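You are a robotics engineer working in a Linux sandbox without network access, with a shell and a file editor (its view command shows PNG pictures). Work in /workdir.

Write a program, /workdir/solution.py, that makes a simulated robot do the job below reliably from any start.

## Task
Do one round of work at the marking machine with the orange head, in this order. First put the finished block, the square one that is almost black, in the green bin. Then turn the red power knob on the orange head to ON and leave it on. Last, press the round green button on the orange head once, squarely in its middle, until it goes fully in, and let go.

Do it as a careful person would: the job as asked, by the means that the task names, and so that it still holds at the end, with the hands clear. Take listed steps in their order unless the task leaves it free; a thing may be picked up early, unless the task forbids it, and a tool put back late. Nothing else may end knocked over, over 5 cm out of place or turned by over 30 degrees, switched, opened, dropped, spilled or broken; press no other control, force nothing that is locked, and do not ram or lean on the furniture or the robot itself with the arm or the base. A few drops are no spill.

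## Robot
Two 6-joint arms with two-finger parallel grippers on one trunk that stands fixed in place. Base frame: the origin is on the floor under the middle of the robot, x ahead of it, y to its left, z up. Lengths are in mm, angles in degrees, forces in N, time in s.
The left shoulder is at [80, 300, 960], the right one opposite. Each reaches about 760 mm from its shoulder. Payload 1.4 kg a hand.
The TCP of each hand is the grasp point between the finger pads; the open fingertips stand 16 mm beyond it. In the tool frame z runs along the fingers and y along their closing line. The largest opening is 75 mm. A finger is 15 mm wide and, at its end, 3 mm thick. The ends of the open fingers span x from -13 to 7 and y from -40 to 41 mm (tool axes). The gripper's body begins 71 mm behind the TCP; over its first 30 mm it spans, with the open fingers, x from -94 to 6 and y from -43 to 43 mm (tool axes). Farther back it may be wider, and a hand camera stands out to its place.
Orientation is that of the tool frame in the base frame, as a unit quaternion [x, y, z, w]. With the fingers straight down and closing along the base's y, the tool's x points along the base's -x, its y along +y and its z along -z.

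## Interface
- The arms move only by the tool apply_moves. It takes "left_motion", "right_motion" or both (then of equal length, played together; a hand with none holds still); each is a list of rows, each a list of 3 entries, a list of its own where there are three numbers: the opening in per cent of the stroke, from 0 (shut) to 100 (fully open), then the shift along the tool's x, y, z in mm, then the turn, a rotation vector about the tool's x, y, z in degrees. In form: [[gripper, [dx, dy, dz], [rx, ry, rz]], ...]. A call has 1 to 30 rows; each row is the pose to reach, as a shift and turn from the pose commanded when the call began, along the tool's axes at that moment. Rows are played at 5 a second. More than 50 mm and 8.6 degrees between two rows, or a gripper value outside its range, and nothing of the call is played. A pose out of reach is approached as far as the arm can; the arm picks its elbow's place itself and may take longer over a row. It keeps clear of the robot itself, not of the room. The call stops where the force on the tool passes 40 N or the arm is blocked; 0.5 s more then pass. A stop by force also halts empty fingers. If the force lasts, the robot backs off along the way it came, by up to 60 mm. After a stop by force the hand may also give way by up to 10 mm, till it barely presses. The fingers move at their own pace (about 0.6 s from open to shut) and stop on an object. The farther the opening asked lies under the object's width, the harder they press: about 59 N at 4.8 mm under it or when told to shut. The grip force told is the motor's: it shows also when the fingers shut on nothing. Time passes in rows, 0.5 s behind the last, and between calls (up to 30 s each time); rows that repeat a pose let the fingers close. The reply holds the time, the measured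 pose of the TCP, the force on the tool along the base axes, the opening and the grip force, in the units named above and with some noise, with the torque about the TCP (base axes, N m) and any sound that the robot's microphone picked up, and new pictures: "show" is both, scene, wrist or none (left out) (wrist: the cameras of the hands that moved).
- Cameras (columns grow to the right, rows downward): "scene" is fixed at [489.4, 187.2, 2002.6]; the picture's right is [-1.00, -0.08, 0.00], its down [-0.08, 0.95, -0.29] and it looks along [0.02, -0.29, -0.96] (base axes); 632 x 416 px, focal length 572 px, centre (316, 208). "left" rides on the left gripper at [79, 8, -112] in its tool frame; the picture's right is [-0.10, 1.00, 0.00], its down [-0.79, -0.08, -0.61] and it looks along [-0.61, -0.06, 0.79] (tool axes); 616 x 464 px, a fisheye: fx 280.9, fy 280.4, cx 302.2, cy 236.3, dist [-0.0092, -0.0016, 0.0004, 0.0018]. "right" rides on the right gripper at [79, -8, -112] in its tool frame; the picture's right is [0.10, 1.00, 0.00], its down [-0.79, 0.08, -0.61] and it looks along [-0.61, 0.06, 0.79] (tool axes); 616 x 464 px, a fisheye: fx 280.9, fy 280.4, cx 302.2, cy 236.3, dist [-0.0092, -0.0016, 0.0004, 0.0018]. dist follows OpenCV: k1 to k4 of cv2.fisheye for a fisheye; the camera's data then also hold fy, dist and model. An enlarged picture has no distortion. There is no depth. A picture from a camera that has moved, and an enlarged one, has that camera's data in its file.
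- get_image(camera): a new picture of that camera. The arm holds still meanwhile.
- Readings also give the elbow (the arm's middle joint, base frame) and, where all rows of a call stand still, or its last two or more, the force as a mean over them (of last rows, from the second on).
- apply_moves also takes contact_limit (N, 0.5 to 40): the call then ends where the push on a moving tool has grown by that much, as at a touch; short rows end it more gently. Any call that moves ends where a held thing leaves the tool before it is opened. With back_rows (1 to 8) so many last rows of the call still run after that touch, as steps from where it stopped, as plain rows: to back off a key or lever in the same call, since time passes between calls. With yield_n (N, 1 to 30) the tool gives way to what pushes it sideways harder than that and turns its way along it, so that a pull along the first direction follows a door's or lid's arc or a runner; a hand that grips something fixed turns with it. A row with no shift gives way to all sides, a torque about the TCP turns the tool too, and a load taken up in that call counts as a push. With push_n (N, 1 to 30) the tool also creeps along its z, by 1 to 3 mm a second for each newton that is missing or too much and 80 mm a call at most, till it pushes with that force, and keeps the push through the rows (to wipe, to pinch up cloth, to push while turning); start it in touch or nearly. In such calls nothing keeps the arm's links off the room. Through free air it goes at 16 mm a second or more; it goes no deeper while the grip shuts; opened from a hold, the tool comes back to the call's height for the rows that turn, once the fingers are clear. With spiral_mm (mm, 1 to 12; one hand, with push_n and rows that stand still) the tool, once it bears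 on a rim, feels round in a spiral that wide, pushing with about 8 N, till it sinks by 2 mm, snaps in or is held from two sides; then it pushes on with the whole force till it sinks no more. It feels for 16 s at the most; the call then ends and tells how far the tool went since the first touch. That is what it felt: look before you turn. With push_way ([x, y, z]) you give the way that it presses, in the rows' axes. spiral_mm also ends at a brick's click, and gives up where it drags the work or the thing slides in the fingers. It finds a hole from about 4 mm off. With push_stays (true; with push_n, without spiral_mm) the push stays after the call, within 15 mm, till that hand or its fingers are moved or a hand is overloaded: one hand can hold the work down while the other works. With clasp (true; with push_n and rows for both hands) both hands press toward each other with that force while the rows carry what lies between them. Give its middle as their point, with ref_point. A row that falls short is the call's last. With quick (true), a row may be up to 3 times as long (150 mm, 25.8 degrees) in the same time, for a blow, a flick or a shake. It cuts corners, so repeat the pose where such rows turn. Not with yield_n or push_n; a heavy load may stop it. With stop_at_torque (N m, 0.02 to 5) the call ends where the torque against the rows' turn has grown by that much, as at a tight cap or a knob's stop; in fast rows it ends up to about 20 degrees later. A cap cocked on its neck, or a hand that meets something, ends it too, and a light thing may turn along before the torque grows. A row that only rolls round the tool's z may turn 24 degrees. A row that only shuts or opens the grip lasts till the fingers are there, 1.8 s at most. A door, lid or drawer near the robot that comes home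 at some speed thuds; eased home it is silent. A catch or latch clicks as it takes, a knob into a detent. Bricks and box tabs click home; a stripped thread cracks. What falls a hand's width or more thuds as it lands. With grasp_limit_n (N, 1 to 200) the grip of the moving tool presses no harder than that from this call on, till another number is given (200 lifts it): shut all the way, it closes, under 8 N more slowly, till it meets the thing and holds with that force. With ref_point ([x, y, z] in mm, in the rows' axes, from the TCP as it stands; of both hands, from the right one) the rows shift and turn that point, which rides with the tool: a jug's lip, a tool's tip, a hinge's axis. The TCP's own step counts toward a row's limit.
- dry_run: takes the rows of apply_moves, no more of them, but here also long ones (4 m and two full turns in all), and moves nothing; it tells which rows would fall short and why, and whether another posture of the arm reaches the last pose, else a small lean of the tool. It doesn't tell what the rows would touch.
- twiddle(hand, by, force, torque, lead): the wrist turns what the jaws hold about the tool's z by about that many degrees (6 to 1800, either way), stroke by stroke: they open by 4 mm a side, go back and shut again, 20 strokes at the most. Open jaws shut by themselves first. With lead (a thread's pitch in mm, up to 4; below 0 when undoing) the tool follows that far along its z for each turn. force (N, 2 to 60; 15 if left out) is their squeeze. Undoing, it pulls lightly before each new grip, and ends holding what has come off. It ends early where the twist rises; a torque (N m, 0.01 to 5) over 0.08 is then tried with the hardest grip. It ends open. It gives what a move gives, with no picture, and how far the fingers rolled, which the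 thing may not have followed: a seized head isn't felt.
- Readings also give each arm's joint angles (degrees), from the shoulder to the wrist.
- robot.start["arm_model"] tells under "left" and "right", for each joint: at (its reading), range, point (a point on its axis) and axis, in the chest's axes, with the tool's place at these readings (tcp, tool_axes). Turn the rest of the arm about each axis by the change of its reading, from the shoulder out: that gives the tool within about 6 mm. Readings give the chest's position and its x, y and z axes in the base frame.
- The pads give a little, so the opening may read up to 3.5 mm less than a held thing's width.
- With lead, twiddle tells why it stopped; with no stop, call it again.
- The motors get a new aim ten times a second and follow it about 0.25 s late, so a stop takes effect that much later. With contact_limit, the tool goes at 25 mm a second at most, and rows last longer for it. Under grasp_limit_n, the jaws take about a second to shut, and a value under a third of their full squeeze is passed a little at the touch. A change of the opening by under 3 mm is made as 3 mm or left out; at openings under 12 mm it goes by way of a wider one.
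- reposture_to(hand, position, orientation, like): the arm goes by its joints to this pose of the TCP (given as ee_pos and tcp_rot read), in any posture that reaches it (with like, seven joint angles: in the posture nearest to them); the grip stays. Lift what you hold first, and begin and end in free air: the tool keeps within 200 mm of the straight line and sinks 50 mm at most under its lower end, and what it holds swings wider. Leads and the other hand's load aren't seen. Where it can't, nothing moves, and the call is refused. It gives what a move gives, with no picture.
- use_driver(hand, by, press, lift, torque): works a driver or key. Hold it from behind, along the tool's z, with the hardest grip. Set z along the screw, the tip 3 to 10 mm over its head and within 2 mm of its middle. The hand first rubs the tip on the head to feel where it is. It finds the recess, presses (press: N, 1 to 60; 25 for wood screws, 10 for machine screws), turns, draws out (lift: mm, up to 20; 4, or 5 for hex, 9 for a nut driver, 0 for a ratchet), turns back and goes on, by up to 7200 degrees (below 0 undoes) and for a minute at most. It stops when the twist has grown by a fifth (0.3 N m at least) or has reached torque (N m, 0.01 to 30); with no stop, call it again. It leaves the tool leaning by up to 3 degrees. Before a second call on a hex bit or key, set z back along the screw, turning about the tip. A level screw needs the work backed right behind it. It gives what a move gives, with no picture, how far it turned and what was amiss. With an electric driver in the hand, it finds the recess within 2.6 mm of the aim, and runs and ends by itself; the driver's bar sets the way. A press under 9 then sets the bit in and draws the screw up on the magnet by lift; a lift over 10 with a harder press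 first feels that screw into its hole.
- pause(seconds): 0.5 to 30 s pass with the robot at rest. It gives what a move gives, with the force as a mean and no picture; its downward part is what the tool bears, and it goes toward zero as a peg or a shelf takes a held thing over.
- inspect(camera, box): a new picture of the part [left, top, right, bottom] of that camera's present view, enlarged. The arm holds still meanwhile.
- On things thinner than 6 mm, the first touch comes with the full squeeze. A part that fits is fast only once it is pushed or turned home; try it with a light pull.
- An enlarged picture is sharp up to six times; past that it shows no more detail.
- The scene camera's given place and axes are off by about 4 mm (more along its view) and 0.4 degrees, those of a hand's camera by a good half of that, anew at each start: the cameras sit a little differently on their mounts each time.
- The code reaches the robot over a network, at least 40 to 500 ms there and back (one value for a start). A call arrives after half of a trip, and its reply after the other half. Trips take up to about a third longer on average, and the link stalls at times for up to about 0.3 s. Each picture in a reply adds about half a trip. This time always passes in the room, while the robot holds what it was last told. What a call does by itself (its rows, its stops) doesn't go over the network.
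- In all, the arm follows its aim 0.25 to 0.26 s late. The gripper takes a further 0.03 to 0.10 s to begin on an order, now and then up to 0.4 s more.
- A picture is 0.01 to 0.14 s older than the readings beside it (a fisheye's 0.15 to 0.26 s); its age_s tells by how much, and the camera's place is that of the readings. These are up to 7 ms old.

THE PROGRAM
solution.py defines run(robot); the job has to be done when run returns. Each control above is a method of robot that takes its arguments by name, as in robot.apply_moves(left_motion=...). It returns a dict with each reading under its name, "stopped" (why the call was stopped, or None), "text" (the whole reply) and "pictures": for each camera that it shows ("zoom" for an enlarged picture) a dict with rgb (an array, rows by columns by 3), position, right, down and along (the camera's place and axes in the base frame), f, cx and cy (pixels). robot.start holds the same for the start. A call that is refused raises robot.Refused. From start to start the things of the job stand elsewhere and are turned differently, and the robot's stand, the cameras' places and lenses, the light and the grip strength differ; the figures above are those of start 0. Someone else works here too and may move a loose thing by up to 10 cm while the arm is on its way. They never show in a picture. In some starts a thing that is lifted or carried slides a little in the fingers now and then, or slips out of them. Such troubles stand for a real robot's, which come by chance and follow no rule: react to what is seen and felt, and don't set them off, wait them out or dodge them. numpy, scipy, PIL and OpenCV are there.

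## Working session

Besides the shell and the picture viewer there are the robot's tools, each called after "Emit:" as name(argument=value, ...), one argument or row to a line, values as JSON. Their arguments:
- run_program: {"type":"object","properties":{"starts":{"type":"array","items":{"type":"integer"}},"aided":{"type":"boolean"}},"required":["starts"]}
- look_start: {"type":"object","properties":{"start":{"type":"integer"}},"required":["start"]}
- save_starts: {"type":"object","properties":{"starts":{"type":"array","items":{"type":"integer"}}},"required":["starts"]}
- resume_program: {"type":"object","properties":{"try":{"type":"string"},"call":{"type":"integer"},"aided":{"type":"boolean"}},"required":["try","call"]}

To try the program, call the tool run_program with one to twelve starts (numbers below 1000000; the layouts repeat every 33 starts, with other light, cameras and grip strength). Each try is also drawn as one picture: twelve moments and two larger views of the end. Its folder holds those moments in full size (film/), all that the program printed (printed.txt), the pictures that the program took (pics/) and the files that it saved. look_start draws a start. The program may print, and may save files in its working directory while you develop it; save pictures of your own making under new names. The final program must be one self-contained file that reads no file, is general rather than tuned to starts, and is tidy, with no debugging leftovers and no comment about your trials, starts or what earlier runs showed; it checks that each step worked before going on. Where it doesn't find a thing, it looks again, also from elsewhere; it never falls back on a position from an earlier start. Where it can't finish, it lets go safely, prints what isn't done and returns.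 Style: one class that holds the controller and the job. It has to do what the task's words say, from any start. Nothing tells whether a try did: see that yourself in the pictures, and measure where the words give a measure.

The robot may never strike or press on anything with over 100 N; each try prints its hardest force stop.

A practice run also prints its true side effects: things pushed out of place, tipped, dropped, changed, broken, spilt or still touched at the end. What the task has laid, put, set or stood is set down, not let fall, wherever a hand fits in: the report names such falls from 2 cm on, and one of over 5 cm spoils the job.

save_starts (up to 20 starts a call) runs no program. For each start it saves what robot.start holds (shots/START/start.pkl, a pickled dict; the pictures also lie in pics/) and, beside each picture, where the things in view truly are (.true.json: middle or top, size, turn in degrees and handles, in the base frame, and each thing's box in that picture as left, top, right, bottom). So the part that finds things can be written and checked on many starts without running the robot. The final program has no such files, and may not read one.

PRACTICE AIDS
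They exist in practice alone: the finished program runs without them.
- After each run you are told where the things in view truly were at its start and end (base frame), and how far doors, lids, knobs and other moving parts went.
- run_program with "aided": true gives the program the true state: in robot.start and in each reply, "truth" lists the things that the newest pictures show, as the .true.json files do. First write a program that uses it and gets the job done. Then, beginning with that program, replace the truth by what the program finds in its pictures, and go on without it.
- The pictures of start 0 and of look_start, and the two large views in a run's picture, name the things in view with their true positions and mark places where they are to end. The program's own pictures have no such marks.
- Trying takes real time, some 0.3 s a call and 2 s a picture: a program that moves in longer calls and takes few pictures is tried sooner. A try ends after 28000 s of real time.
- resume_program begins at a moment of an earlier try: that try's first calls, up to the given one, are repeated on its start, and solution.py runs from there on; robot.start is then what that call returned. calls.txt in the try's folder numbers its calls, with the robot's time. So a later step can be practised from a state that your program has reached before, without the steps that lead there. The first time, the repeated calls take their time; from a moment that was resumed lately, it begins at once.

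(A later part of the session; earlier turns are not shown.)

Emit:
run_program(
  starts=[168,177,181,180,183,184,179,182,172,178],
)

```text
start 168: the program ran to its end; ended at 176 s after 120 calls; force stops 0; side effects: none; picture: runs/028_start168/film.png
truly, at the start (base frame, mm): hardened sample middle [520.0, -4.0, 862.0], turned -153.0 degrees; pass bin top [780.0, -120.0, 852.0], turned 90.0 degrees; dot-peen marker power switch middle [656.0, 200.0, 1090.0], turned to 0.0 degrees (shut 0.0, open 90.0); dot-peen marker mark button middle [662.0, 100.0, 1080.0], slid to -0.0 (shut 0.0, open 5.0); annealed sample middle [740.0, -260.0, 862.0], turned 90.0 degrees; dot-peen marker stylus carriage middle [710.0, 150.0, 969.0], slid to 0.0 (shut -16.0, open 16.0); aluminium block middle [730.0, 150.0, 892.0], turned 90.0 degrees; anvil wipe middle [780.0, 450.0, 853.0], its own corners [[839.0, 368.0, 851.0], [841.0, 374.0, 853.0], [838.0, 375.0, 854.0], [833.0, 372.0, 856.0]], 27% lying open; pass bin middle [780.0, -120.0, 895.0], turned 90.0 degrees; hardness tester anvil middle [730.0, -550.0, 987.0], slid to 0.0 (shut 0.0, open 28.0)
truly, at the end (base frame, mm): hardened sample middle [735.0, -131.0, 865.0], turned -180.0 degrees; pass bin top [780.0, -120.0, 852.0], turned 90.0 degrees; dot-peen marker power switch middle [656.0, 200.0, 1090.0], turned to 90.0 degrees (shut 0.0, open 90.0); dot-peen marker mark button middle [662.0, 100.0, 1080.0], slid to -0.0 (shut 0.0, open 5.0); dot-peen marker stylus carriage middle [710.0, 150.0, 969.0], slid to 0.4 (shut -16.0, open 16.0); dot-peen marker pin middle [710.0, 150.0, 921.0], slid to 0.5 (shut 0.0, open 7.0); annealed sample middle [740.0, -260.0, 862.0], turned 90.0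 degrees; aluminium block middle [730.0, 150.0, 892.0], turned 90.0 degrees
truly, parts that move: dot-peen marker power switch turns from 0 (shut) to 90 (open) degrees: 0 at the start, 0 to 90 on the way, 90 at the end; dot-peen marker mark button slides from 0 (shut) to 5 (open) mm: -0 at the start, -0 to 5 on the way, -0 at the end; dot-peen marker stylus carriage slides from -16 (shut) to 16 (open) mm: 0 at the start, -6 to 9.5 on the way, 0.4 at the end; hardness tester anvil slides from 0 (shut) to 28 (open) mm: 0 at the start, 0 to 0 on the way, 0 at the end; hardness tester load lever turns from 0 (shut) to 70 (open) degrees: 0 at the start, 0 to 0 on the way, 0 at the end; dot-peen marker pin slides from 0 (shut) to 7 (open) mm: 0 at the start, 0 to 0.5 on the way, 0.5 at the end
Done: put the block in the bin.
Done: turn the power knob to ON.
Done: press the button.

start 177: the program ran to its end; ended at 153 s after 106 calls; force stops 0; side effects: none; picture: runs/028_start177/film.png
truly, at the start (base frame, mm): hardened sample middle [539.0, -38.0, 862.0], turned -131.0 degrees; pass bin top [763.0, -108.0, 852.0], turned -89.0 degrees; dot-peen marker power switch middle [656.0, 200.0, 1090.0], turned to 0.0 degrees (shut 0.0, open 90.0); dot-peen marker mark button middle [662.0, 100.0, 1080.0], slid to -0.0 (shut 0.0, open 5.0); annealed sample middle [740.0, -260.0, 862.0], turned 90.0 degrees; dot-peen marker stylus carriage middle [710.0, 150.0, 969.0], slid to 0.0 (shut -16.0, open 16.0); aluminium block middle [730.0, 150.0, 892.0], turned 90.0 degrees; anvil wipe middle [780.0, 450.0, 853.0], its own corners [[839.0, 368.0, 851.0], [841.0, 374.0, 853.0], [838.0, 375.0, 854.0], [833.0, 372.0, 856.0]], 27% lying open; pass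 bin middle [763.0, -108.0, 895.0], turned -89.0 degrees; hardness tester anvil middle [730.0, -550.0, 987.0], slid to 0.0 (shut 0.0, open 28.0)
truly, at the end (base frame, mm): hardened sample middle [695.0, -117.0, 865.0], turned -179.0 degrees; pass bin top [763.0, -108.0, 852.0], turned -89.0 degrees; dot-peen marker power switch middle [656.0, 200.0, 1090.0], turned to 89.4 degrees (shut 0.0, open 90.0); dot-peen marker mark button middle [662.0, 100.0, 1080.0], slid to -0.0 (shut 0.0, open 5.0); dot-peen marker stylus carriage middle [710.0, 150.0, 969.0], slid to 0.4 (shut -16.0, open 16.0); dot-peen marker pin middle [710.0, 150.0, 921.0], slid to 0.5 (shut 0.0, open 7.0); annealed sample middle [740.0, -260.0, 862.0], turned 90.0 degrees; hardness tester anvil middle [730.0, -550.0, 987.0], slid to 0.0 (shut 0.0, open 28.0); aluminium block middle [730.0, 150.0, 892.0], turned 90.0 degrees
truly, parts that move: dot-peen marker power switch turns from 0 (shut) to 90 (open) degrees: 0 at the start, 0 to 90 on the way, 89.4 at the end; dot-peen marker mark button slides from 0 (shut) to 5 (open) mm: -0 at the start, -0 to 5 on the way, -0 at the end; dot-peen marker stylus carriage slides from -16 (shut) to 16 (open) mm: 0 at the start, -5.7 to 9.5 on the way, 0.4 at the end; hardness tester anvil slides from 0 (shut) to 28 (open) mm: 0 at the start, 0 to 0 on the way, 0 at the end; dot-peen marker pin slides from 0 (shut) to 7 (open) mm: 0 at the start, 0 to 0.5 on the way, 0.5 at the end
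Done: put the block in the bin.
Done: turn the power knob to ON.
Done: press the button.

start 181: the program ran to its end; ended at 217 s after 128 calls; force stops 0; side effects: none; picture: runs/028_start181/film.png
truly, at the start (base frame, mm): hardened sample middle [573.0, -236.0, 862.0], turned 103.0 degrees; pass bin top [790.0, -205.0, 852.0], turned 92.0 degrees; dot-peen marker power switch middle [656.0, 100.0, 1090.0], turned to 0.0 degrees (shut 0.0, open 90.0); dot-peen marker mark button middle [662.0, 0.0, 1080.0], slid to -0.0 (shut 0.0, open 5.0); annealed sample middle [740.0, -360.0, 862.0], turned 90.0 degrees; anvil wipe middle [780.0, 350.0, 853.0], its own corners [[839.0, 268.0, 851.0], [841.0, 274.0, 853.0], [838.0, 275.0, 854.0], [833.0, 272.0, 856.0]], 27% lying open; pass bin middle [790.0, -205.0, 895.0], turned 92.0 degrees; dot-peen marker stylus carriage middle [710.0, 50.0, 969.0], slid to 0.0 (shut -16.0, open 16.0); aluminium block middle [730.0, 50.0, 892.0], turned 90.0 degrees; demagnetiser power switch middle [616.0, 690.0, 898.0], turned to 0.0 degrees (shut 0.0, open 90.0)
truly, at the end (base frame, mm): hardened sample middle [739.0, -217.0, 865.0], turned 92.0 degrees; pass bin top [790.0, -205.0, 852.0], turned 92.0 degrees; dot-peen marker power switch middle [656.0, 100.0, 1090.0], turned to 90.0 degrees (shut 0.0, open 90.0); dot-peen marker mark button middle [662.0, 0.0, 1080.0], slid to -0.0 (shut 0.0, open 5.0); annealed sample middle [740.0, -360.0, 862.0], turned 90.0 degrees; pass bin middle [790.0, -205.0, 895.0], turned 92.0 degrees; dot-peen marker stylus carriage middle [710.0, 50.0, 969.0], slid to 0.4 (shut -16.0, open 16.0)
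truly, parts that move: dot-peen marker power switch turns from 0 (shut) to 90 (open) degrees: 0 at the start, 0 to 90 on the way, 90 at the end; dot-peen marker mark button slides from 0 (shut) to 5 (open) mm: -0 at the start, -0 to 5 on the way, -0 at the end; dot-peen marker stylus carriage slides from -16 (shut) to 16 (open) mm: 0 at the start, -5.5 to 9.5 on the way, 0.4 at the end; demagnetiser power switch turns from 0 (shut) to 90 (open) degrees: 0 at the start, 0 to 0 on the way, 0 at the end; hardness tester anvil slides from 0 (shut) to 28 (open) mm: 0 at the start, 0 to 0 on the way, 0 at the end; dot-peen marker pin slides from 0 (shut) to 7 (open) mm: 0 at the start, 0 to 5.7 on the way, 0.5 at the end; hardness tester load lever turns from 0 (shut) to 70 (open) degrees: 0 at the start, 0 to 0 on the way, 0 at the end
Done: put the block in the bin.
Done: turn the power knob to ON.
Done: press the button.

start 180: the program ran to its end; ended at 188 s after 102 calls; force stops 0; side effects: none; picture: runs/028_start180/film.png
truly, at the start (base frame, mm): hardened sample middle [520.0, -189.0, 862.0], turned -37.0 degrees; pass bin top [780.0, -170.0, 852.0], turned 90.0 degrees; dot-peen marker power switch middle [656.0, 150.0, 1090.0], turned to 0.0 degrees (shut 0.0, open 90.0); dot-peen marker mark button middle [662.0, 50.0, 1080.0], slid to -0.0 (shut 0.0, open 5.0); annealed sample middle [740.0, -310.0, 862.0], turned 90.0 degrees; dot-peen marker stylus carriage middle [710.0, 100.0, 969.0], slid to 0.0 (shut -16.0, open 16.0); aluminium block middle [730.0, 100.0, 892.0], turned 90.0 degrees; pass bin middle [780.0, -170.0, 895.0], turned 90.0 degrees; anvil wipe middle [780.0, 400.0, 853.0], its own corners [[839.0, 318.0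, 851.0], [841.0, 324.0, 853.0], [838.0, 325.0, 854.0], [833.0, 322.0, 856.0]], 27% lying open
truly, at the end (base frame, mm): hardened sample middle [734.0, -181.0, 865.0], turned -90.0 degrees; pass bin top [780.0, -170.0, 852.0], turned 90.0 degrees; dot-peen marker power switch middle [656.0, 150.0, 1090.0], turned to 90.0 degrees (shut 0.0, open 90.0); dot-peen marker mark button middle [662.0, 50.0, 1080.0], slid to -0.0 (shut 0.0, open 5.0); dot-peen marker stylus carriage middle [710.0, 100.0, 969.0], slid to 0.4 (shut -16.0, open 16.0); annealed sample middle [740.0, -310.0, 862.0], turned 90.0 degrees; dot-peen marker pin middle [710.0, 100.0, 921.0], slid to 0.5 (shut 0.0, open 7.0); anvil wipe middle [780.0, 400.0, 853.0], its own corners [[839.0, 318.0, 851.0], [841.0, 324.0, 853.0], [838.0, 325.0, 854.0], [833.0, 322.0, 856.0]], 27% lying open; aluminium block middle [730.0, 100.0, 892.0], turned 90.0 degrees; pass bin middle [780.0, -170.0, 895.0], turned 90.0 degrees; hardness tester anvil middle [730.0, -600.0, 987.0], slid to 0.0 (shut 0.0, open 28.0)
truly, parts that move: dot-peen marker power switch turns from 0 (shut) to 90 (open) degrees: 0 at the start, 0 to 90 on the way, 90 at the end; dot-peen marker mark button slides from 0 (shut) to 5 (open) mm: -0 at the start, -0 to 5 on the way, -0 at the end; dot-peen marker stylus carriage slides from -16 (shut) to 16 (open) mm: 0 at the start, -5.9 to 9.5 on the way, 0.4 at the end; hardness tester anvil slides from 0 (shut) to 28 (open) mm: 0 at the start, 0 to 0 on the way, 0 at the end; dot-peen marker pin slides from 0 (shut) to 7 (open) mm: 0 at the start, 0 to 6.1 on the way, 0.5 at the end; hardness tester load lever turns from 0 (shut) to 70 (open) degrees: 0 at the start, 0 to 0 on the way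, 0 at the end
Done: put the block in the bin.
Done: turn the power knob to ON.
Done: press the button.

start 183: the program ran to its end; ended at 173 s after 113 calls; force stops 0; side effects: none; picture: runs/028_start183/film.png
truly, at the start (base frame, mm): hardened sample middle [571.0, -257.0, 862.0], turned -151.0 degrees; pass bin top [780.0, -170.0, 852.0], turned 90.0 degrees; dot-peen marker power switch middle [656.0, 150.0, 1090.0], turned to 0.0 degrees (shut 0.0, open 90.0); dot-peen marker mark button middle [662.0, 50.0, 1080.0], slid to -0.0 (shut 0.0, open 5.0); annealed sample middle [740.0, -310.0, 862.0], turned 90.0 degrees; dot-peen marker stylus carriage middle [710.0, 100.0, 969.0], slid to 0.0 (shut -16.0, open 16.0); aluminium block middle [730.0, 100.0, 892.0], turned 90.0 degrees; pass bin middle [780.0, -170.0, 895.0], turned 90.0 degrees; anvil wipe middle [780.0, 400.0, 853.0], its own corners [[839.0, 318.0, 851.0], [841.0, 324.0, 853.0], [838.0, 325.0, 854.0], [833.0, 322.0, 856.0]], 27% lying open
truly, at the end (base frame, mm): hardened sample middle [733.0, -180.0, 865.0], turned 179.0 degrees; pass bin top [780.0, -170.0, 852.0], turned 90.0 degrees; dot-peen marker power switch middle [656.0, 150.0, 1090.0], turned to 90.0 degrees (shut 0.0, open 90.0); dot-peen marker mark button middle [662.0, 50.0, 1080.0], slid to -0.0 (shut 0.0, open 5.0); dot-peen marker stylus carriage middle [710.0, 100.0, 969.0], slid to 0.4 (shut -16.0, open 16.0); dot-peen marker pin middle [710.0, 100.0, 921.0], slid to 0.5 (shut 0.0, open 7.0); annealed sample middle [740.0, -310.0, 862.0], turned 90.0 degrees; aluminium block middle [730.0, 100.0, 892.0], turned 90.0 degrees; anvil wipe middle [780.0, 400.0, 853.0], its own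 corners [[839.0, 318.0, 851.0], [841.0, 324.0, 853.0], [838.0, 325.0, 854.0], [833.0, 322.0, 856.0]], 27% lying open
truly, parts that move: dot-peen marker power switch turns from 0 (shut) to 90 (open) degrees: 0 at the start, 0 to 90 on the way, 90 at the end; dot-peen marker mark button slides from 0 (shut) to 5 (open) mm: -0 at the start, -0 to 5 on the way, -0 at the end; dot-peen marker stylus carriage slides from -16 (shut) to 16 (open) mm: 0 at the start, -6.1 to 9.5 on the way, 0.4 at the end; hardness tester anvil slides from 0 (shut) to 28 (open) mm: 0 at the start, 0 to 0 on the way, 0 at the end; hardness tester load lever turns from 0 (shut) to 70 (open) degrees: 0 at the start, 0 to 0 on the way, 0 at the end; dot-peen marker pin slides from 0 (shut) to 7 (open) mm: 0 at the start, 0 to 1.4 on the way, 0.5 at the end
Done: put the block in the bin.
Done: turn the power knob to ON.
Done: press the button.

start 184: the program ran to its end; ended at 218 s after 138 calls; force stops 0; side effects: none; picture: runs/028_start184/film.png
truly, at the start (base frame, mm): hardened sample middle [530.0, -288.0, 862.0], turned -7.0 degrees; pass bin top [780.0, -220.0, 852.0], turned 90.0 degrees; dot-peen marker power switch middle [656.0, 100.0, 1090.0], turned to 0.0 degrees (shut 0.0, open 90.0); dot-peen marker mark button middle [662.0, 0.0, 1080.0], slid to -0.0 (shut 0.0, open 5.0); anvil wipe middle [780.0, 350.0, 853.0], its own corners [[839.0, 268.0, 851.0], [841.0, 274.0, 853.0], [838.0, 275.0, 854.0], [833.0, 272.0, 856.0]], 27% lying open; dot-peen marker stylus carriage middle [710.0, 50.0, 969.0], slid to 0.0 (shut -16.0, open 16.0); aluminium block middle [730.0, 50.0, 892.0], turned 90.0 degrees; hardness tester anvil middle [730.0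, -650.0, 987.0], slid to 0.0 (shut 0.0, open 28.0); demagnetiser power switch middle [616.0, 690.0, 898.0], turned to 0.0 degrees (shut 0.0, open 90.0)
truly, at the end (base frame, mm): hardened sample middle [743.0, -234.0, 865.0], turned 19.0 degrees; pass bin top [780.0, -220.0, 852.0], turned 90.0 degrees; dot-peen marker power switch middle [656.0, 100.0, 1090.0], turned to 90.0 degrees (shut 0.0, open 90.0); dot-peen marker mark button middle [662.0, 0.0, 1080.0], slid to -0.0 (shut 0.0, open 5.0); annealed sample middle [740.0, -360.0, 862.0], turned 90.0 degrees; pass bin middle [780.0, -220.0, 895.0], turned 90.0 degrees; dot-peen marker stylus carriage middle [710.0, 50.0, 969.0], slid to 0.4 (shut -16.0, open 16.0); anvil wipe middle [780.0, 350.0, 853.0], its own corners [[839.0, 268.0, 851.0], [841.0, 274.0, 853.0], [838.0, 275.0, 854.0], [833.0, 272.0, 856.0]], 27% lying open; dot-peen marker pin middle [710.0, 50.0, 921.0], slid to 0.5 (shut 0.0, open 7.0); hardness tester anvil middle [730.0, -650.0, 987.0], slid to 0.0 (shut 0.0, open 28.0)
truly, parts that move: dot-peen marker power switch turns from 0 (shut) to 90 (open) degrees: 0 at the start, 0 to 90 on the way, 90 at the end; dot-peen marker mark button slides from 0 (shut) to 5 (open) mm: -0 at the start, -0 to 5 on the way, -0 at the end; dot-peen marker stylus carriage slides from -16 (shut) to 16 (open) mm: 0 at the start, -6.1 to 9.5 on the way, 0.4 at the end; hardness tester anvil slides from 0 (shut) to 28 (open) mm: 0 at the start, 0 to 0 on the way, 0 at the end; demagnetiser power switch turns from 0 (shut) to 90 (open) degrees: 0 at the start, 0 to 0 on the way, 0 at the end; hardness tester load lever turns from 0 (shut) to 70 (open) degrees: 0 at the start, 0 to 0 on the way, 0 at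 the end; dot-peen marker pin slides from 0 (shut) to 7 (open) mm: 0 at the start, 0 to 3.6 on the way, 0.5 at the end
Done: put the block in the bin.
Done: turn the power knob to ON.
Done: press the button.

start 179: the program ran to its end; ended at 206 s after 144 calls; force stops 0; side effects: none; picture: runs/028_start179/film.png
truly, at the start (base frame, mm): hardened sample middle [511.0, -113.0, 862.0], turned 33.0 degrees; pass bin top [780.0, -170.0, 852.0], turned 90.0 degrees; dot-peen marker power switch middle [656.0, 150.0, 1090.0], turned to 0.0 degrees (shut 0.0, open 90.0); dot-peen marker mark button middle [662.0, 50.0, 1080.0], slid to -0.0 (shut 0.0, open 5.0); annealed sample middle [740.0, -310.0, 862.0], turned 90.0 degrees; dot-peen marker stylus carriage middle [710.0, 100.0, 969.0], slid to 0.0 (shut -16.0, open 16.0); aluminium block middle [730.0, 100.0, 892.0], turned 90.0 degrees; pass bin middle [780.0, -170.0, 895.0], turned 90.0 degrees; anvil wipe middle [780.0, 400.0, 853.0], its own corners [[839.0, 318.0, 851.0], [841.0, 324.0, 853.0], [838.0, 325.0, 854.0], [833.0, 322.0, 856.0]], 27% lying open
truly, at the end (base frame, mm): hardened sample middle [729.0, -181.0, 865.0], turned 1.0 degrees; pass bin top [780.0, -170.0, 852.0], turned 90.0 degrees; dot-peen marker power switch middle [656.0, 150.0, 1090.0], turned to 90.0 degrees (shut 0.0, open 90.0); dot-peen marker mark button middle [662.0, 50.0, 1080.0], slid to -0.0 (shut 0.0, open 5.0); annealed sample middle [740.0, -310.0, 862.0], turned 90.0 degrees; dot-peen marker stylus carriage middle [710.0, 100.0, 969.0], slid to 0.4 (shut -16.0, open 16.0); dot-peen marker pin middle [710.0, 100.0, 921.0], slid to 0.5 (shut 0.0, open 7.0); pass bin middle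 [780.0, -170.0, 895.0], turned 90.0 degrees; hardness tester anvil middle [730.0, -600.0, 987.0], slid to 0.0 (shut 0.0, open 28.0)
truly, parts that move: dot-peen marker power switch turns from 0 (shut) to 90 (open) degrees: 0 at the start, 0 to 90 on the way, 90 at the end; dot-peen marker mark button slides from 0 (shut) to 5 (open) mm: -0 at the start, -0 to 5 on the way, -0 at the end; dot-peen marker stylus carriage slides from -16 (shut) to 16 (open) mm: 0 at the start, -6.4 to 9.3 on the way, 0.4 at the end; hardness tester anvil slides from 0 (shut) to 28 (open) mm: 0 at the start, 0 to 0 on the way, 0 at the end; dot-peen marker pin slides from 0 (shut) to 7 (open) mm: 0 at the start, 0 to 0.5 on the way, 0.5 at the end; hardness tester load lever turns from 0 (shut) to 70 (open) degrees: 0 at the start, 0 to 0 on the way, 0 at the end
Done: put the block in the bin.
Done: turn the power knob to ON.
Done: press the button.

start 182: the program ran to its end; ended at 153 s after 107 calls; force stops 0; side effects: none; picture: runs/028_start182/film.png
truly, at the start (base frame, mm): hardened sample middle [523.0, -132.0, 862.0], turned 179.0 degrees; pass bin top [780.0, -170.0, 852.0], turned 90.0 degrees; dot-peen marker power switch middle [656.0, 150.0, 1090.0], turned to 0.0 degrees (shut 0.0, open 90.0); dot-peen marker mark button middle [662.0, 50.0, 1080.0], slid to -0.0 (shut 0.0, open 5.0); annealed sample middle [740.0, -310.0, 862.0], turned 90.0 degrees; dot-peen marker stylus carriage middle [710.0, 100.0, 969.0], slid to 0.0 (shut -16.0, open 16.0); aluminium block middle [730.0, 100.0, 892.0], turned 90.0 degrees; pass bin middle [780.0, -170.0, 895.0], turned 90.0 degrees; anvil wipe middle [780.0, 400.0, 853.0], its own corners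 [[839.0, 318.0, 851.0], [841.0, 324.0, 853.0], [838.0, 325.0, 854.0], [833.0, 322.0, 856.0]], 27% lying open
truly, at the end (base frame, mm): hardened sample middle [738.0, -180.0, 865.0], turned -179.0 degrees; pass bin top [780.0, -170.0, 852.0], turned 90.0 degrees; dot-peen marker power switch middle [656.0, 150.0, 1090.0], turned to 90.0 degrees (shut 0.0, open 90.0); dot-peen marker mark button middle [662.0, 50.0, 1080.0], slid to -0.0 (shut 0.0, open 5.0); annealed sample middle [740.0, -310.0, 862.0], turned 90.0 degrees; dot-peen marker stylus carriage middle [710.0, 100.0, 969.0], slid to 0.4 (shut -16.0, open 16.0); dot-peen marker pin middle [710.0, 100.0, 921.0], slid to 0.5 (shut 0.0, open 7.0); hardness tester anvil middle [730.0, -600.0, 987.0], slid to 0.0 (shut 0.0, open 28.0); aluminium block middle [730.0, 100.0, 892.0], turned 90.0 degrees; pass bin middle [780.0, -170.0, 895.0], turned 90.0 degrees; anvil wipe middle [780.0, 400.0, 853.0], its own corners [[839.0, 318.0, 851.0], [841.0, 324.0, 853.0], [838.0, 325.0, 854.0], [833.0, 322.0, 856.0]], 27% lying open
truly, parts that move: dot-peen marker power switch turns from 0 (shut) to 90 (open) degrees: 0 at the start, 0 to 90 on the way, 90 at the end; dot-peen marker mark button slides from 0 (shut) to 5 (open) mm: -0 at the start, -0 to 5 on the way, -0 at the end; dot-peen marker stylus carriage slides from -16 (shut) to 16 (open) mm: 0 at the start, -5.9 to 10.3 on the way, 0.4 at the end; hardness tester anvil slides from 0 (shut) to 28 (open) mm: 0 at the start, 0 to 0 on the way, 0 at the end; hardness tester load lever turns from 0 (shut) to 70 (open) degrees: 0 at the start, 0 to 0 on the way, 0 at the end; dot-peen marker pin slides from 0 (shut) to 7 (open) mm: 0 at the start, 0 to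 0.5 on the way, 0.5 at the end
Done: put the block in the bin.
Done: turn the power knob to ON.
Done: press the button.

start 172: the program ran to its end; ended at 187 s after 107 calls; force stops 0; side effects: none; picture: runs/028_start172/film.png
truly, at the start (base frame, mm): hardened sample middle [531.0, -25.0, 862.0], turned 95.0 degrees; pass bin top [758.0, -111.0, 852.0], turned -88.0 degrees; dot-peen marker power switch middle [656.0, 200.0, 1090.0], turned to 0.0 degrees (shut 0.0, open 90.0); dot-peen marker mark button middle [662.0, 100.0, 1080.0], slid to -0.0 (shut 0.0, open 5.0); annealed sample middle [740.0, -260.0, 862.0], turned 90.0 degrees; dot-peen marker stylus carriage middle [710.0, 150.0, 969.0], slid to 0.0 (shut -16.0, open 16.0); aluminium block middle [730.0, 150.0, 892.0], turned 90.0 degrees; anvil wipe middle [780.0, 450.0, 853.0], its own corners [[839.0, 368.0, 851.0], [841.0, 374.0, 853.0], [838.0, 375.0, 854.0], [833.0, 372.0, 856.0]], 27% lying open; pass bin middle [758.0, -111.0, 895.0], turned -88.0 degrees; hardness tester anvil middle [730.0, -550.0, 987.0], slid to 0.0 (shut 0.0, open 28.0)
truly, at the end (base frame, mm): hardened sample middle [687.0, -123.0, 865.0], turned 92.0 degrees; pass bin top [758.0, -111.0, 852.0], turned -88.0 degrees; dot-peen marker power switch middle [656.0, 200.0, 1090.0], turned to 90.0 degrees (shut 0.0, open 90.0); dot-peen marker mark button middle [662.0, 100.0, 1080.0], slid to -0.0 (shut 0.0, open 5.0); dot-peen marker stylus carriage middle [710.0, 150.0, 969.0], slid to 0.4 (shut -16.0, open 16.0); dot-peen marker pin middle [710.0, 150.0, 921.0], slid to 0.5 (shut 0.0, open 7.0); annealed sample middle [740.0, -260.0, 862.0], turned 90.0 degrees; aluminium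 block middle [730.0, 150.0, 892.0], turned 90.0 degrees; anvil wipe middle [780.0, 450.0, 853.0], its own corners [[839.0, 368.0, 851.0], [841.0, 374.0, 853.0], [838.0, 375.0, 854.0], [833.0, 372.0, 856.0]], 27% lying open
truly, parts that move: dot-peen marker power switch turns from 0 (shut) to 90 (open) degrees: 0 at the start, 0 to 90 on the way, 90 at the end; dot-peen marker mark button slides from 0 (shut) to 5 (open) mm: -0 at the start, -0 to 5 on the way, -0 at the end; dot-peen marker stylus carriage slides from -16 (shut) to 16 (open) mm: 0 at the start, -5.6 to 9.5 on the way, 0.4 at the end; hardness tester anvil slides from 0 (shut) to 28 (open) mm: 0 at the start, 0 to 0 on the way, 0 at the end; dot-peen marker pin slides from 0 (shut) to 7 (open) mm: 0 at the start, 0 to 6.1 on the way, 0.5 at the end
Done: put the block in the bin.
Done: turn the power knob to ON.
Done: press the button.

start 178: the program ran to its end; ended at 214 s after 117 calls; force stops 0; side effects: none; picture: runs/028_start178/film.png
truly, at the start (base frame, mm): hardened sample middle [554.0, -112.0, 862.0], turned -74.0 degrees; pass bin top [780.0, -170.0, 852.0], turned 90.0 degrees; dot-peen marker power switch middle [656.0, 150.0, 1090.0], turned to 0.0 degrees (shut 0.0, open 90.0); dot-peen marker mark button middle [662.0, 50.0, 1080.0], slid to -0.0 (shut 0.0, open 5.0); annealed sample middle [740.0, -310.0, 862.0], turned 90.0 degrees; dot-peen marker stylus carriage middle [710.0, 100.0, 969.0], slid to 0.0 (shut -16.0, open 16.0); aluminium block middle [730.0, 100.0, 892.0], turned 90.0 degrees; pass bin middle [780.0, -170.0, 895.0], turned 90.0 degrees; anvil wipe middle [780.0, 400.0, 853.0], its own corners [[839.0, 318.0, 851.0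], [841.0, 324.0, 853.0], [838.0, 325.0, 854.0], [833.0, 322.0, 856.0]], 27% lying open
truly, at the end (base frame, mm): hardened sample middle [749.0, -181.0, 865.0], turned -93.0 degrees; pass bin top [780.0, -170.0, 852.0], turned 90.0 degrees; dot-peen marker power switch middle [656.0, 150.0, 1090.0], turned to 90.0 degrees (shut 0.0, open 90.0); dot-peen marker mark button middle [662.0, 50.0, 1080.0], slid to -0.0 (shut 0.0, open 5.0); annealed sample middle [740.0, -310.0, 862.0], turned 90.0 degrees; dot-peen marker stylus carriage middle [710.0, 100.0, 969.0], slid to 0.4 (shut -16.0, open 16.0); dot-peen marker pin middle [710.0, 100.0, 921.0], slid to 0.5 (shut 0.0, open 7.0); hardness tester anvil middle [730.0, -600.0, 987.0], slid to 0.0 (shut 0.0, open 28.0); pass bin middle [780.0, -170.0, 895.0], turned 90.0 degrees; aluminium block middle [730.0, 100.0, 892.0], turned 90.0 degrees; anvil wipe middle [780.0, 400.0, 853.0], its own corners [[839.0, 318.0, 851.0], [841.0, 324.0, 853.0], [838.0, 325.0, 854.0], [833.0, 322.0, 856.0]], 27% lying open
truly, parts that move: dot-peen marker power switch turns from 0 (shut) to 90 (open) degrees: 0 at the start, 0 to 90 on the way, 90 at the end; dot-peen marker mark button slides from 0 (shut) to 5 (open) mm: -0 at the start, -0 to 5 on the way, -0 at the end; dot-peen marker stylus carriage slides from -16 (shut) to 16 (open) mm: 0 at the start, -6.3 to 9.5 on the way, 0.4 at the end; hardness tester anvil slides from 0 (shut) to 28 (open) mm: 0 at the start, 0 to 0 on the way, 0 at the end; hardness tester load lever turns from 0 (shut) to 70 (open) degrees: 0 at the start, 0 to 0 on the way, 0 at the end; dot-peen marker pin slides from 0 (shut) to 7 (open) mm: 0 at the start, 0 to 6 on the way, 0.5 at the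 end
Done: put the block in the bin.
Done: turn the power knob to ON.
Done: press the button.
```

```bash
cd /workdir; cmp solution.py dev/final_v1.py && echo same; for r in runs/028*; do echo "$r scenes: $(ls $r/pics | grep scene.png | cut -c1-3 | tr '\n' ' ') right: $(ls $r/pics | grep right.png | cut -c1-3 | tr '\n' ' ') left: $(ls $r/pics | grep left.png | cut -c1-3 | tr '\n' ' ')"; done; ls runs/028_start184
```

```text
same
runs/028_start168 scenes: 000 001 007 009 024 027 089  right: 000 014 032 060 065  left: 000 
runs/028_start172 scenes: 000 001 007 009 049 069  right: 000 014 043 048  left: 000 
runs/028_start177 scenes: 000 001 007 009 048 069  right: 000 014 043 047  left: 000 
runs/028_start178 scenes: 000 001 007 009 023 026 084  right: 000 014 031 062 066  left: 000 
runs/028_start179 scenes: 000 001 007 009 043 046 115  right: 000 014 051 082 086  left: 000 
runs/028_start180 scenes: 000 001 007 009 067  right: 000 014 045 050  left: 000 
runs/028_start181 scenes: 000 001 007 009 028 031 098  right: 000 014 036 065 073  left: 000 
runs/028_start182 scenes: 000 001 007 009 072  right: 000 017 046 050  left: 000 
runs/028_start183 scenes: 000 001 007 009 077  right: 000 014 046 051  left: 000 
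runs/028_start184 scenes: 000 001 007 009 028 031 108  right: 000 014 036 066 073  left: 000 
calls.txt
film
film.png
pics
printed.txt
solution.py
```

```bash
cd /workdir; for s in 184 179 181 168 178; do echo "== $s"; cat runs/028_start$s/printed.txt; head -60 runs/028_start$s/calls.txt | cut -c1-150; done
```

```text
== 184
Done: put the block in the bin.
Done: turn the power knob to ON.
Done: press the button.
1 0.1 s get_image
2 2.8 s apply_moves
3 5.5 s apply_moves
4 8.2 s pause
5 8.5 s inspect
6 9.0 s get_image
7 9.4 s inspect
8 10.0 s get_image
9 10.4 s inspect
10 13.8 s apply_moves
11 16.5 s pause
12 16.8 s get_image
13 19.8 s pause
14 20.0 s inspect
15 22.1 s apply_moves
16 24.8 s pause
17 25.1 s inspect
18 26.6 s apply_moves
19 29.4 s pause
20 29.6 s inspect
21 32.1 s apply_moves
22 34.6 s apply_moves
23 34.9 s get_image
24 35.3 s inspect
25 36.0 s inspect
26 36.4 s get_image
27 36.7 s inspect
28 39.2 s apply_moves
29 42.0 s pause
30 42.2 s get_image
31 45.5 s pause
32 45.7 s inspect
33 47.8 s apply_moves
34 50.5 s pause
35 50.7 s inspect
36 52.3 s apply_moves
37 53.5 s apply_moves
38 56.2 s pause
39 56.4 s inspect
40 58.1 s apply_moves
41 60.9 s pause
42 61.2 s inspect
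43 62.6 s apply_moves
44 65.4 s pause
45 65.6 s inspect
46 67.3 s apply_moves
47 68.9 s apply_moves
48 70.6 s apply_moves
49 73.7 s apply_moves
50 76.6 s apply_moves
51 77.9 s apply_moves
52 79.0 s apply_moves
53 81.8 s pause
54 82.0 s get_image
55 85.5 s apply_moves
56 86.6 s apply_moves
57 87.8 s apply_moves
58 90.6 s pause
59 90.8 s get_image
60 93.1 s apply_moves
== 179
Done: put the block in the bin.
Done: turn the power knob to ON.
Done: press the button.
1 0.2 s get_image
2 2.6 s apply_moves
3 4.4 s apply_moves
4 7.0 s pause
5 7.1 s inspect
6 7.3 s get_image
7 7.4 s inspect
8 8.0 s get_image
9 8.1 s inspect
10 10.9 s apply_moves
11 13.5 s pause
12 13.6 s get_image
13 16.4 s pause
14 16.5 s inspect
15 18.4 s apply_moves
16 21.0 s pause
17 21.1 s inspect
18 22.6 s apply_moves
19 25.2 s pause
20 25.2 s inspect
21 26.6 s apply_moves
22 27.6 s apply_moves
23 28.6 s apply_moves
24 31.2 s pause
25 31.2 s inspect
26 32.6 s apply_moves
27 33.6 s apply_moves
28 36.2 s pause
29 36.3 s inspect
30 37.8 s apply_moves
31 39.2 s apply_moves
32 40.6 s apply_moves
33 43.3 s apply_moves
34 45.9 s apply_moves
35 47.5 s apply_moves
36 47.6 s get_image
37 47.7 s inspect
38 48.2 s inspect
39 48.4 s get_image
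40 48.6 s inspect
41 51.6 s apply_moves
42 54.2 s pause
43 54.3 s get_image
44 57.0 s pause
45 57.1 s inspect
46 58.9 s apply_moves
47 61.5 s pause
48 61.6 s inspect
49 63.1 s apply_moves
50 64.1 s apply_moves
51 66.7 s pause
52 66.8 s inspect
53 68.1 s apply_moves
54 69.1 s apply_moves
55 71.7 s pause
56 71.8 s inspect
57 73.2 s apply_moves
58 75.8 s pause
59 75.8 s inspect
60 77.4 s apply_moves
== 181
Done: put the block in the bin.
Done: turn the power knob to ON.
Done: press the button.
1 0.2 s get_image
2 3.0 s apply_moves
3 5.0 s apply_moves
4 7.8 s pause
5 8.1 s inspect
6 8.6 s get_image
7 9.1 s inspect
8 10.0 s get_image
9 10.5 s inspect
10 13.4 s apply_moves
11 16.2 s pause
12 16.5 s get_image
13 19.7 s pause
14 20.0 s inspect
15 22.0 s apply_moves
16 24.8 s pause
17 25.1 s inspect
18 27.0 s apply_moves
19 29.8 s pause
20 30.1 s inspect
21 32.8 s apply_moves
22 35.0 s apply_moves
23 35.4 s get_image
24 35.9 s inspect
25 36.7 s inspect
26 37.2 s get_image
27 37.7 s inspect
28 40.7 s apply_moves
29 43.5 s pause
30 43.8 s get_image
31 46.9 s pause
32 47.2 s inspect
33 49.2 s apply_moves
34 52.0 s pause
35 52.3 s inspect
36 54.2 s apply_moves
37 57.0 s pause
38 57.3 s inspect
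39 59.0 s apply_moves
40 61.8 s pause
41 62.1 s inspect
42 63.8 s apply_moves
43 66.6 s pause
44 66.9 s inspect
45 69.0 s apply_moves
46 70.6 s apply_moves
47 72.2 s apply_moves
48 75.4 s apply_moves
49 76.8 s apply_moves
50 79.3 s apply_moves
51 80.5 s apply_moves
52 83.3 s pause
53 83.6 s get_image
54 86.8 s apply_moves
55 88.2 s apply_moves
56 89.6 s apply_moves
57 91.1 s apply_moves
58 93.9 s pause
59 94.2 s get_image
60 96.2 s apply_moves
== 168
Done: put the block in the bin.
Done: turn the power knob to ON.
Done: press the button.
1 0.1 s get_image
2 2.6 s apply_moves
3 4.4 s apply_moves
4 7.0 s pause
5 7.1 s inspect
6 7.3 s get_image
7 7.4 s inspect
8 8.0 s get_image
9 8.1 s inspect
10 11.7 s apply_moves
11 14.3 s pause
12 14.4 s get_image
13 17.1 s pause
14 17.2 s inspect
15 18.9 s apply_moves
16 21.5 s pause
17 21.6 s inspect
18 24.0 s apply_moves
19 27.0 s apply_moves
20 27.1 s get_image
21 27.3 s inspect
22 27.8 s inspect
23 27.9 s get_image
24 28.1 s inspect
25 31.3 s apply_moves
26 33.9 s pause
27 34.0 s get_image
28 36.7 s pause
29 36.8 s inspect
30 38.5 s apply_moves
31 41.0 s pause
32 41.1 s inspect
33 42.4 s apply_moves
34 43.5 s apply_moves
35 46.0 s pause
36 46.1 s inspect
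37 47.4 s apply_moves
38 50.0 s pause
39 50.1 s inspect
40 51.5 s apply_moves
41 54.0 s pause
42 54.1 s inspect
43 55.7 s apply_moves
44 57.1 s apply_moves
45 58.5 s apply_moves
46 61.5 s apply_moves
47 63.5 s apply_moves
48 64.7 s apply_moves
49 67.2 s pause
50 67.3 s get_image
51 70.3 s apply_moves
52 71.4 s apply_moves
53 74.0 s pause
54 74.1 s get_image
55 76.3 s apply_moves
56 77.6 s apply_moves
57 78.6 s apply_moves
58 79.6 s apply_moves
59 80.8 s apply_moves
60 82.0 s apply_moves
== 178
Done: put the block in the bin.
Done: turn the power knob to ON.
Done: press the button.
1 0.2 s get_image
2 3.2 s apply_moves
3 5.3 s apply_moves
4 8.3 s pause
5 8.7 s inspect
6 9.4 s get_image
7 10.0 s inspect
8 11.0 s get_image
9 11.6 s inspect
10 15.1 s apply_moves
11 18.0 s pause
12 18.4 s get_image
13 21.7 s pause
14 22.2 s inspect
15 24.5 s apply_moves
16 27.4 s pause
17 27.9 s inspect
18 31.4 s apply_moves
19 31.8 s get_image
20 32.4 s inspect
21 33.3 s inspect
22 34.0 s get_image
23 34.6 s inspect
24 37.7 s apply_moves
25 40.6 s pause
26 41.0 s get_image
27 44.2 s pause
28 44.6 s inspect
29 46.8 s apply_moves
30 49.7 s pause
31 50.1 s inspect
32 52.1 s apply_moves
33 55.0 s pause
34 55.4 s inspect
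35 57.2 s apply_moves
36 60.2 s pause
37 60.6 s inspect
38 62.4 s apply_moves
39 63.7 s apply_moves
40 66.6 s pause
41 67.0 s inspect
42 69.1 s apply_moves
43 70.8 s apply_moves
44 72.6 s apply_moves
45 75.9 s apply_moves
46 78.3 s apply_moves
47 79.8 s apply_moves
48 81.1 s apply_moves
49 84.0 s pause
50 84.5 s get_image
51 88.3 s apply_moves
52 91.2 s pause
53 91.7 s get_image
54 93.9 s apply_moves
55 95.5 s apply_moves
56 96.8 s apply_moves
57 98.4 s apply_moves
58 99.9 s apply_moves
59 101.5 s apply_moves
60 102.9 s apply_moves
```

View /workdir/runs/028_start179/film.png

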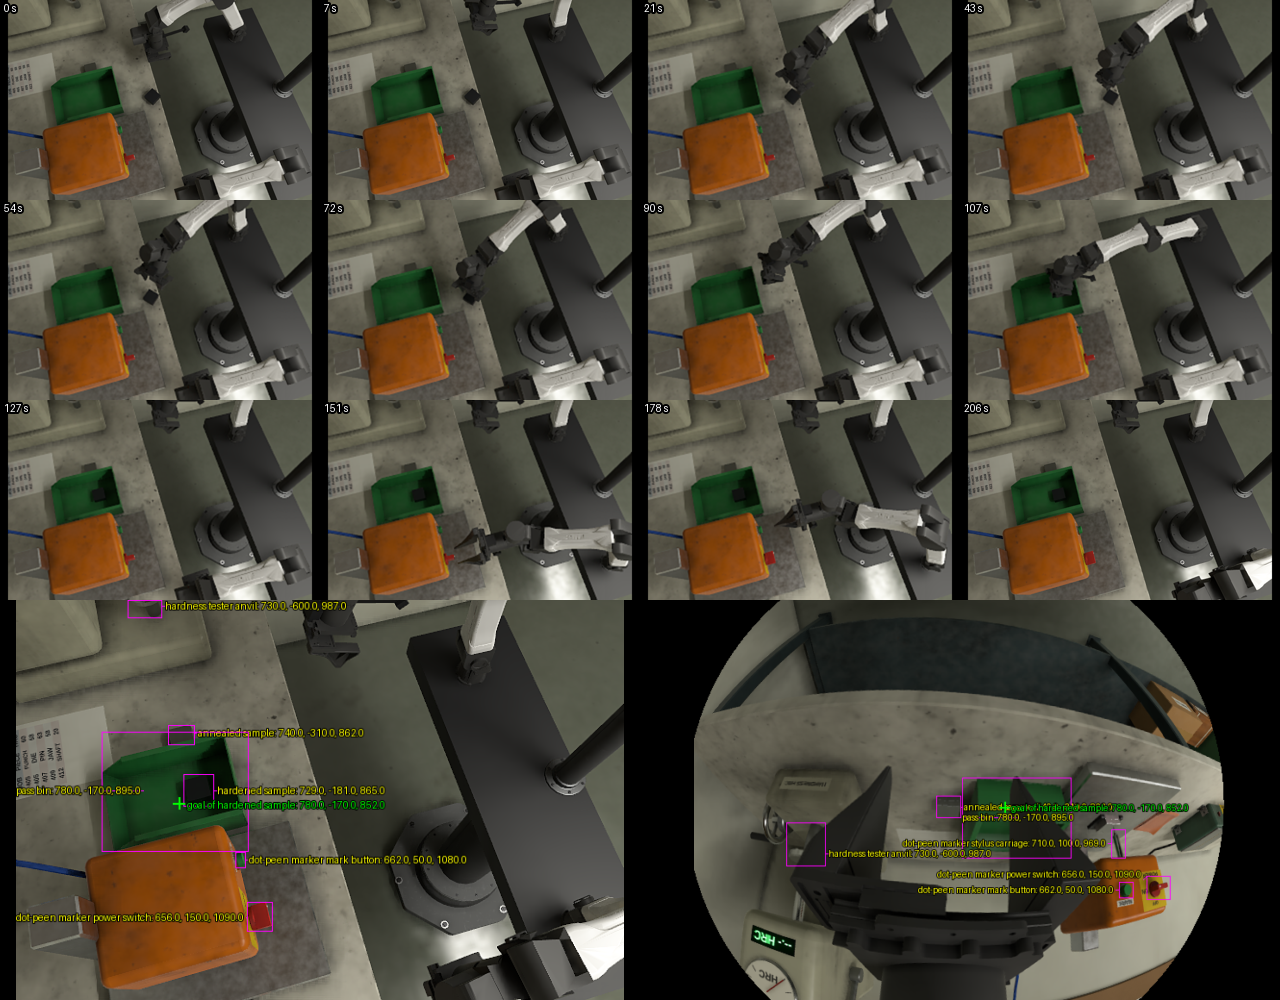

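```bash
cd /workdir; ls runs/028_start179/pics | grep png | tr '\n' ' '; echo; ls runs/028_start179/film; for s in 168 178 181 184; do echo; echo $s; ls runs/028_start$s/pics | grep png | head -40 | tr '\n' ' '; done; echo; grep -n "def " solution.py
```

```text
000_left.png 000_right.png 000_scene.png 001_scene.png 006_zoom.png 007_scene.png 008_zoom.png 009_scene.png 010_zoom.png 014_right.png 016_zoom.png 020_zoom.png 023_zoom.png 029_zoom.png 034_zoom.png 043_scene.png 044_zoom.png 045_zoom.png 046_scene.png 047_zoom.png 051_right.png 053_zoom.png 057_zoom.png 062_zoom.png 066_zoom.png 070_zoom.png 082_right.png 086_right.png 115_scene.png 116_zoom.png 117_zoom.png 122_zoom.png 125_zoom.png 130_zoom.png 135_zoom.png 146_zoom.png 151_zoom.png 156_zoom.png 160_zoom.png 171_zoom.png 
00_0s.png
01_7s.png
02_21s.png
03_43s.png
04_54s.png
05_72s.png
06_90s.png
07_107s.png
08_127s.png
09_151s.png
10_178s.png
11_206s.png

168
000_left.png 000_right.png 000_scene.png 001_scene.png 006_zoom.png 007_scene.png 008_zoom.png 009_scene.png 010_zoom.png 014_right.png 016_zoom.png 020_zoom.png 024_scene.png 025_zoom.png 026_zoom.png 027_scene.png 028_zoom.png 032_right.png 034_zoom.png 038_zoom.png 042_zoom.png 046_zoom.png 050_zoom.png 060_right.png 065_right.png 089_scene.png 090_zoom.png 091_zoom.png 096_zoom.png 100_zoom.png 104_zoom.png 108_zoom.png 118_zoom.png 124_zoom.png 129_zoom.png 133_zoom.png 144_zoom.png 
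178
000_left.png 000_right.png 000_scene.png 001_scene.png 006_zoom.png 007_scene.png 008_zoom.png 009_scene.png 010_zoom.png 014_right.png 016_zoom.png 020_zoom.png 023_scene.png 024_zoom.png 025_zoom.png 026_scene.png 027_zoom.png 031_right.png 033_zoom.png 037_zoom.png 041_zoom.png 045_zoom.png 050_zoom.png 062_right.png 066_right.png 084_scene.png 085_zoom.png 086_zoom.png 091_zoom.png 095_zoom.png 101_zoom.png 106_zoom.png 117_zoom.png 123_zoom.png 128_zoom.png 133_zoom.png 143_zoom.png 
181
000_left.png 000_right.png 000_scene.png 001_scene.png 006_zoom.png 007_scene.png 008_zoom.png 009_scene.png 010_zoom.png 014_right.png 016_zoom.png 020_zoom.png 024_zoom.png 028_scene.png 029_zoom.png 030_zoom.png 031_scene.png 032_zoom.png 036_right.png 038_zoom.png 042_zoom.png 046_zoom.png 049_zoom.png 053_zoom.png 065_right.png 073_right.png 098_scene.png 099_zoom.png 100_zoom.png 105_zoom.png 108_zoom.png 115_zoom.png 119_zoom.png 129_zoom.png 135_zoom.png 140_zoom.png 144_zoom.png 155_zoom.png 
184
000_left.png 000_right.png 000_scene.png 001_scene.png 006_zoom.png 007_scene.png 008_zoom.png 009_scene.png 010_zoom.png 014_right.png 016_zoom.png 020_zoom.png 024_zoom.png 028_scene.png 029_zoom.png 030_zoom.png 031_scene.png 032_zoom.png 036_right.png 038_zoom.png 042_zoom.png 047_zoom.png 051_zoom.png 054_zoom.png 066_right.png 073_right.png 108_scene.png 109_zoom.png 110_zoom.png 115_zoom.png 118_zoom.png 124_zoom.png 129_zoom.png 140_zoom.png 145_zoom.png 150_zoom.png 154_zoom.png 165_zoom.png 
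23:def pose_of(position=(0, 0, 0), turn=(0, 0, 0)):
30:def turn_of(pose):
34:def heading_of(vector):
38:def wrapped(angle):
42:def apply(pose, points):
46:def nudged(pose, change):
53:def change_between(start, end):
57:def shifted(pose, shift):
61:def tool_pose(position, tilt, heading=0.0):
66:def before_grip(grip, distance):
73:def solid(corners):
82:def box(xs, ys, zs):
86:def rounded_box(xs, ys, zs, radius):
93:def prism(profile, ys):
97:def disc(xs, y, z, radius):
102:def placed(pose, shape):
108:def corners_of(shape):
112:def edge_points(shape, spacing=5.0):
117:def clearance(points, shape):
159:def fingers(gap):
168:def camera_pose(picture):
175:def lens_factor(picture, angle):
179:def project(picture, points):
191:def rays(picture, pixels):
204:def on_level(picture, pixels, height):
210:def pixels_of(picture, points):
214:def sample(image, pixels):
218:def colour_map(picture, colour):
233:def largest_patch(mask):
240:def covered(shape, ways):
250:def is_hidden(picture, points, shape):
257:def outline(picture, shape, pose, hidden=(), spacing=3.0):
283:def best_shift(images, outlines, slack):
299:def find_edges(image, pixels, normals, reach):
312:def fit_outline(picture, parts, pose_at, spread, slack, hidden=()):
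333:        def misses(guess):
336:        def residuals(guess):
346:def fit_standing(picture, parts, guesses, spread, slack, hidden=()):
359:def fit_block(picture, middle, height_spread, slack, hidden):
361:    def fit(guesses):
372:def standing_guess(picture, pixels, height, depth):
379:def rectangle_guesses(picture, pixels, height):
385:def dark_spots(picture, height, around, span):
400:def darkness(picture, pose):
410:def knob_angle(picture, machine):
429:    def __init__(self, robot):
448:    def call(self, control, **arguments):
453:    def read_pose(self, hand):
457:    def pose(self, hand):
460:    def gap(self, hand):
463:    def stretch(self, hand, pose):
471:    def stretched(self, hand, pose, stretch=None, out=None):
481:    def play(self, hand, aims, **options):
496:    def move(self, hand, target, stretch=None):
510:    def is_at(self, hand, target, tolerance):
514:    def settle(self, hand, target, tolerance, tries=10, stretch=None):
526:    def travel(self, hand, target):
530:    def go_to_lookout(self, hand, number=0):
538:    def set_opening(self, hand, opening):
544:    def hand_shape(self, hand, gap):
553:    def picture(self, camera, around=None):
570:    def in_the_way(self, camera):
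580:    def look_for(self, find, hand):
591:    def search(self, what, find, hand):
597:    def find_machine(self, camera):
616:    def find_bin(self, camera):
629:    def find_block(self, camera):
647:    def sees_block_in_bin(self):
657:    def check_mount(self, hand):
669:    def sight(self, hand, picture, parts, pose, share_needed=0.55):
687:    def sight_block(self):
691:    def sight_held_block(self, picture):
700:    def sight_bin(self, share_needed=0.55):
712:    def bin_has_moved(self):
720:    def sight_panel(self):
729:    def plan_grip(self):
757:    def reach_for_block(self):
782:    def pick_block(self):
793:    def is_holding(self):
798:    def part_with_block(self):
802:    def is_over_bin(self, pose):
806:    def height_over_floor(self, pose):
810:    def plan_way_in(self):
836:    def carry(self, target, tolerance, stretch=None):
842:    def carry_to_bin(self):
863:    def set_down(self, way):
879:    def put_block_in_bin(self):
905:    def at_panel(self, point, roll=0.0):
909:    def back_off_panel(self):
912:    def read_knob(self):
923:    def reach_for_knob(self, angle):
931:    def turn_knob(self, angle):
943:    def switch_on(self):
953:    def line_up_with_button(self, tolerance):
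964:    def depth_of_press(self):
969:    def press_button(self):
990:    def let_go(self):
1002:    def run(self):
1017:def run(robot):
```

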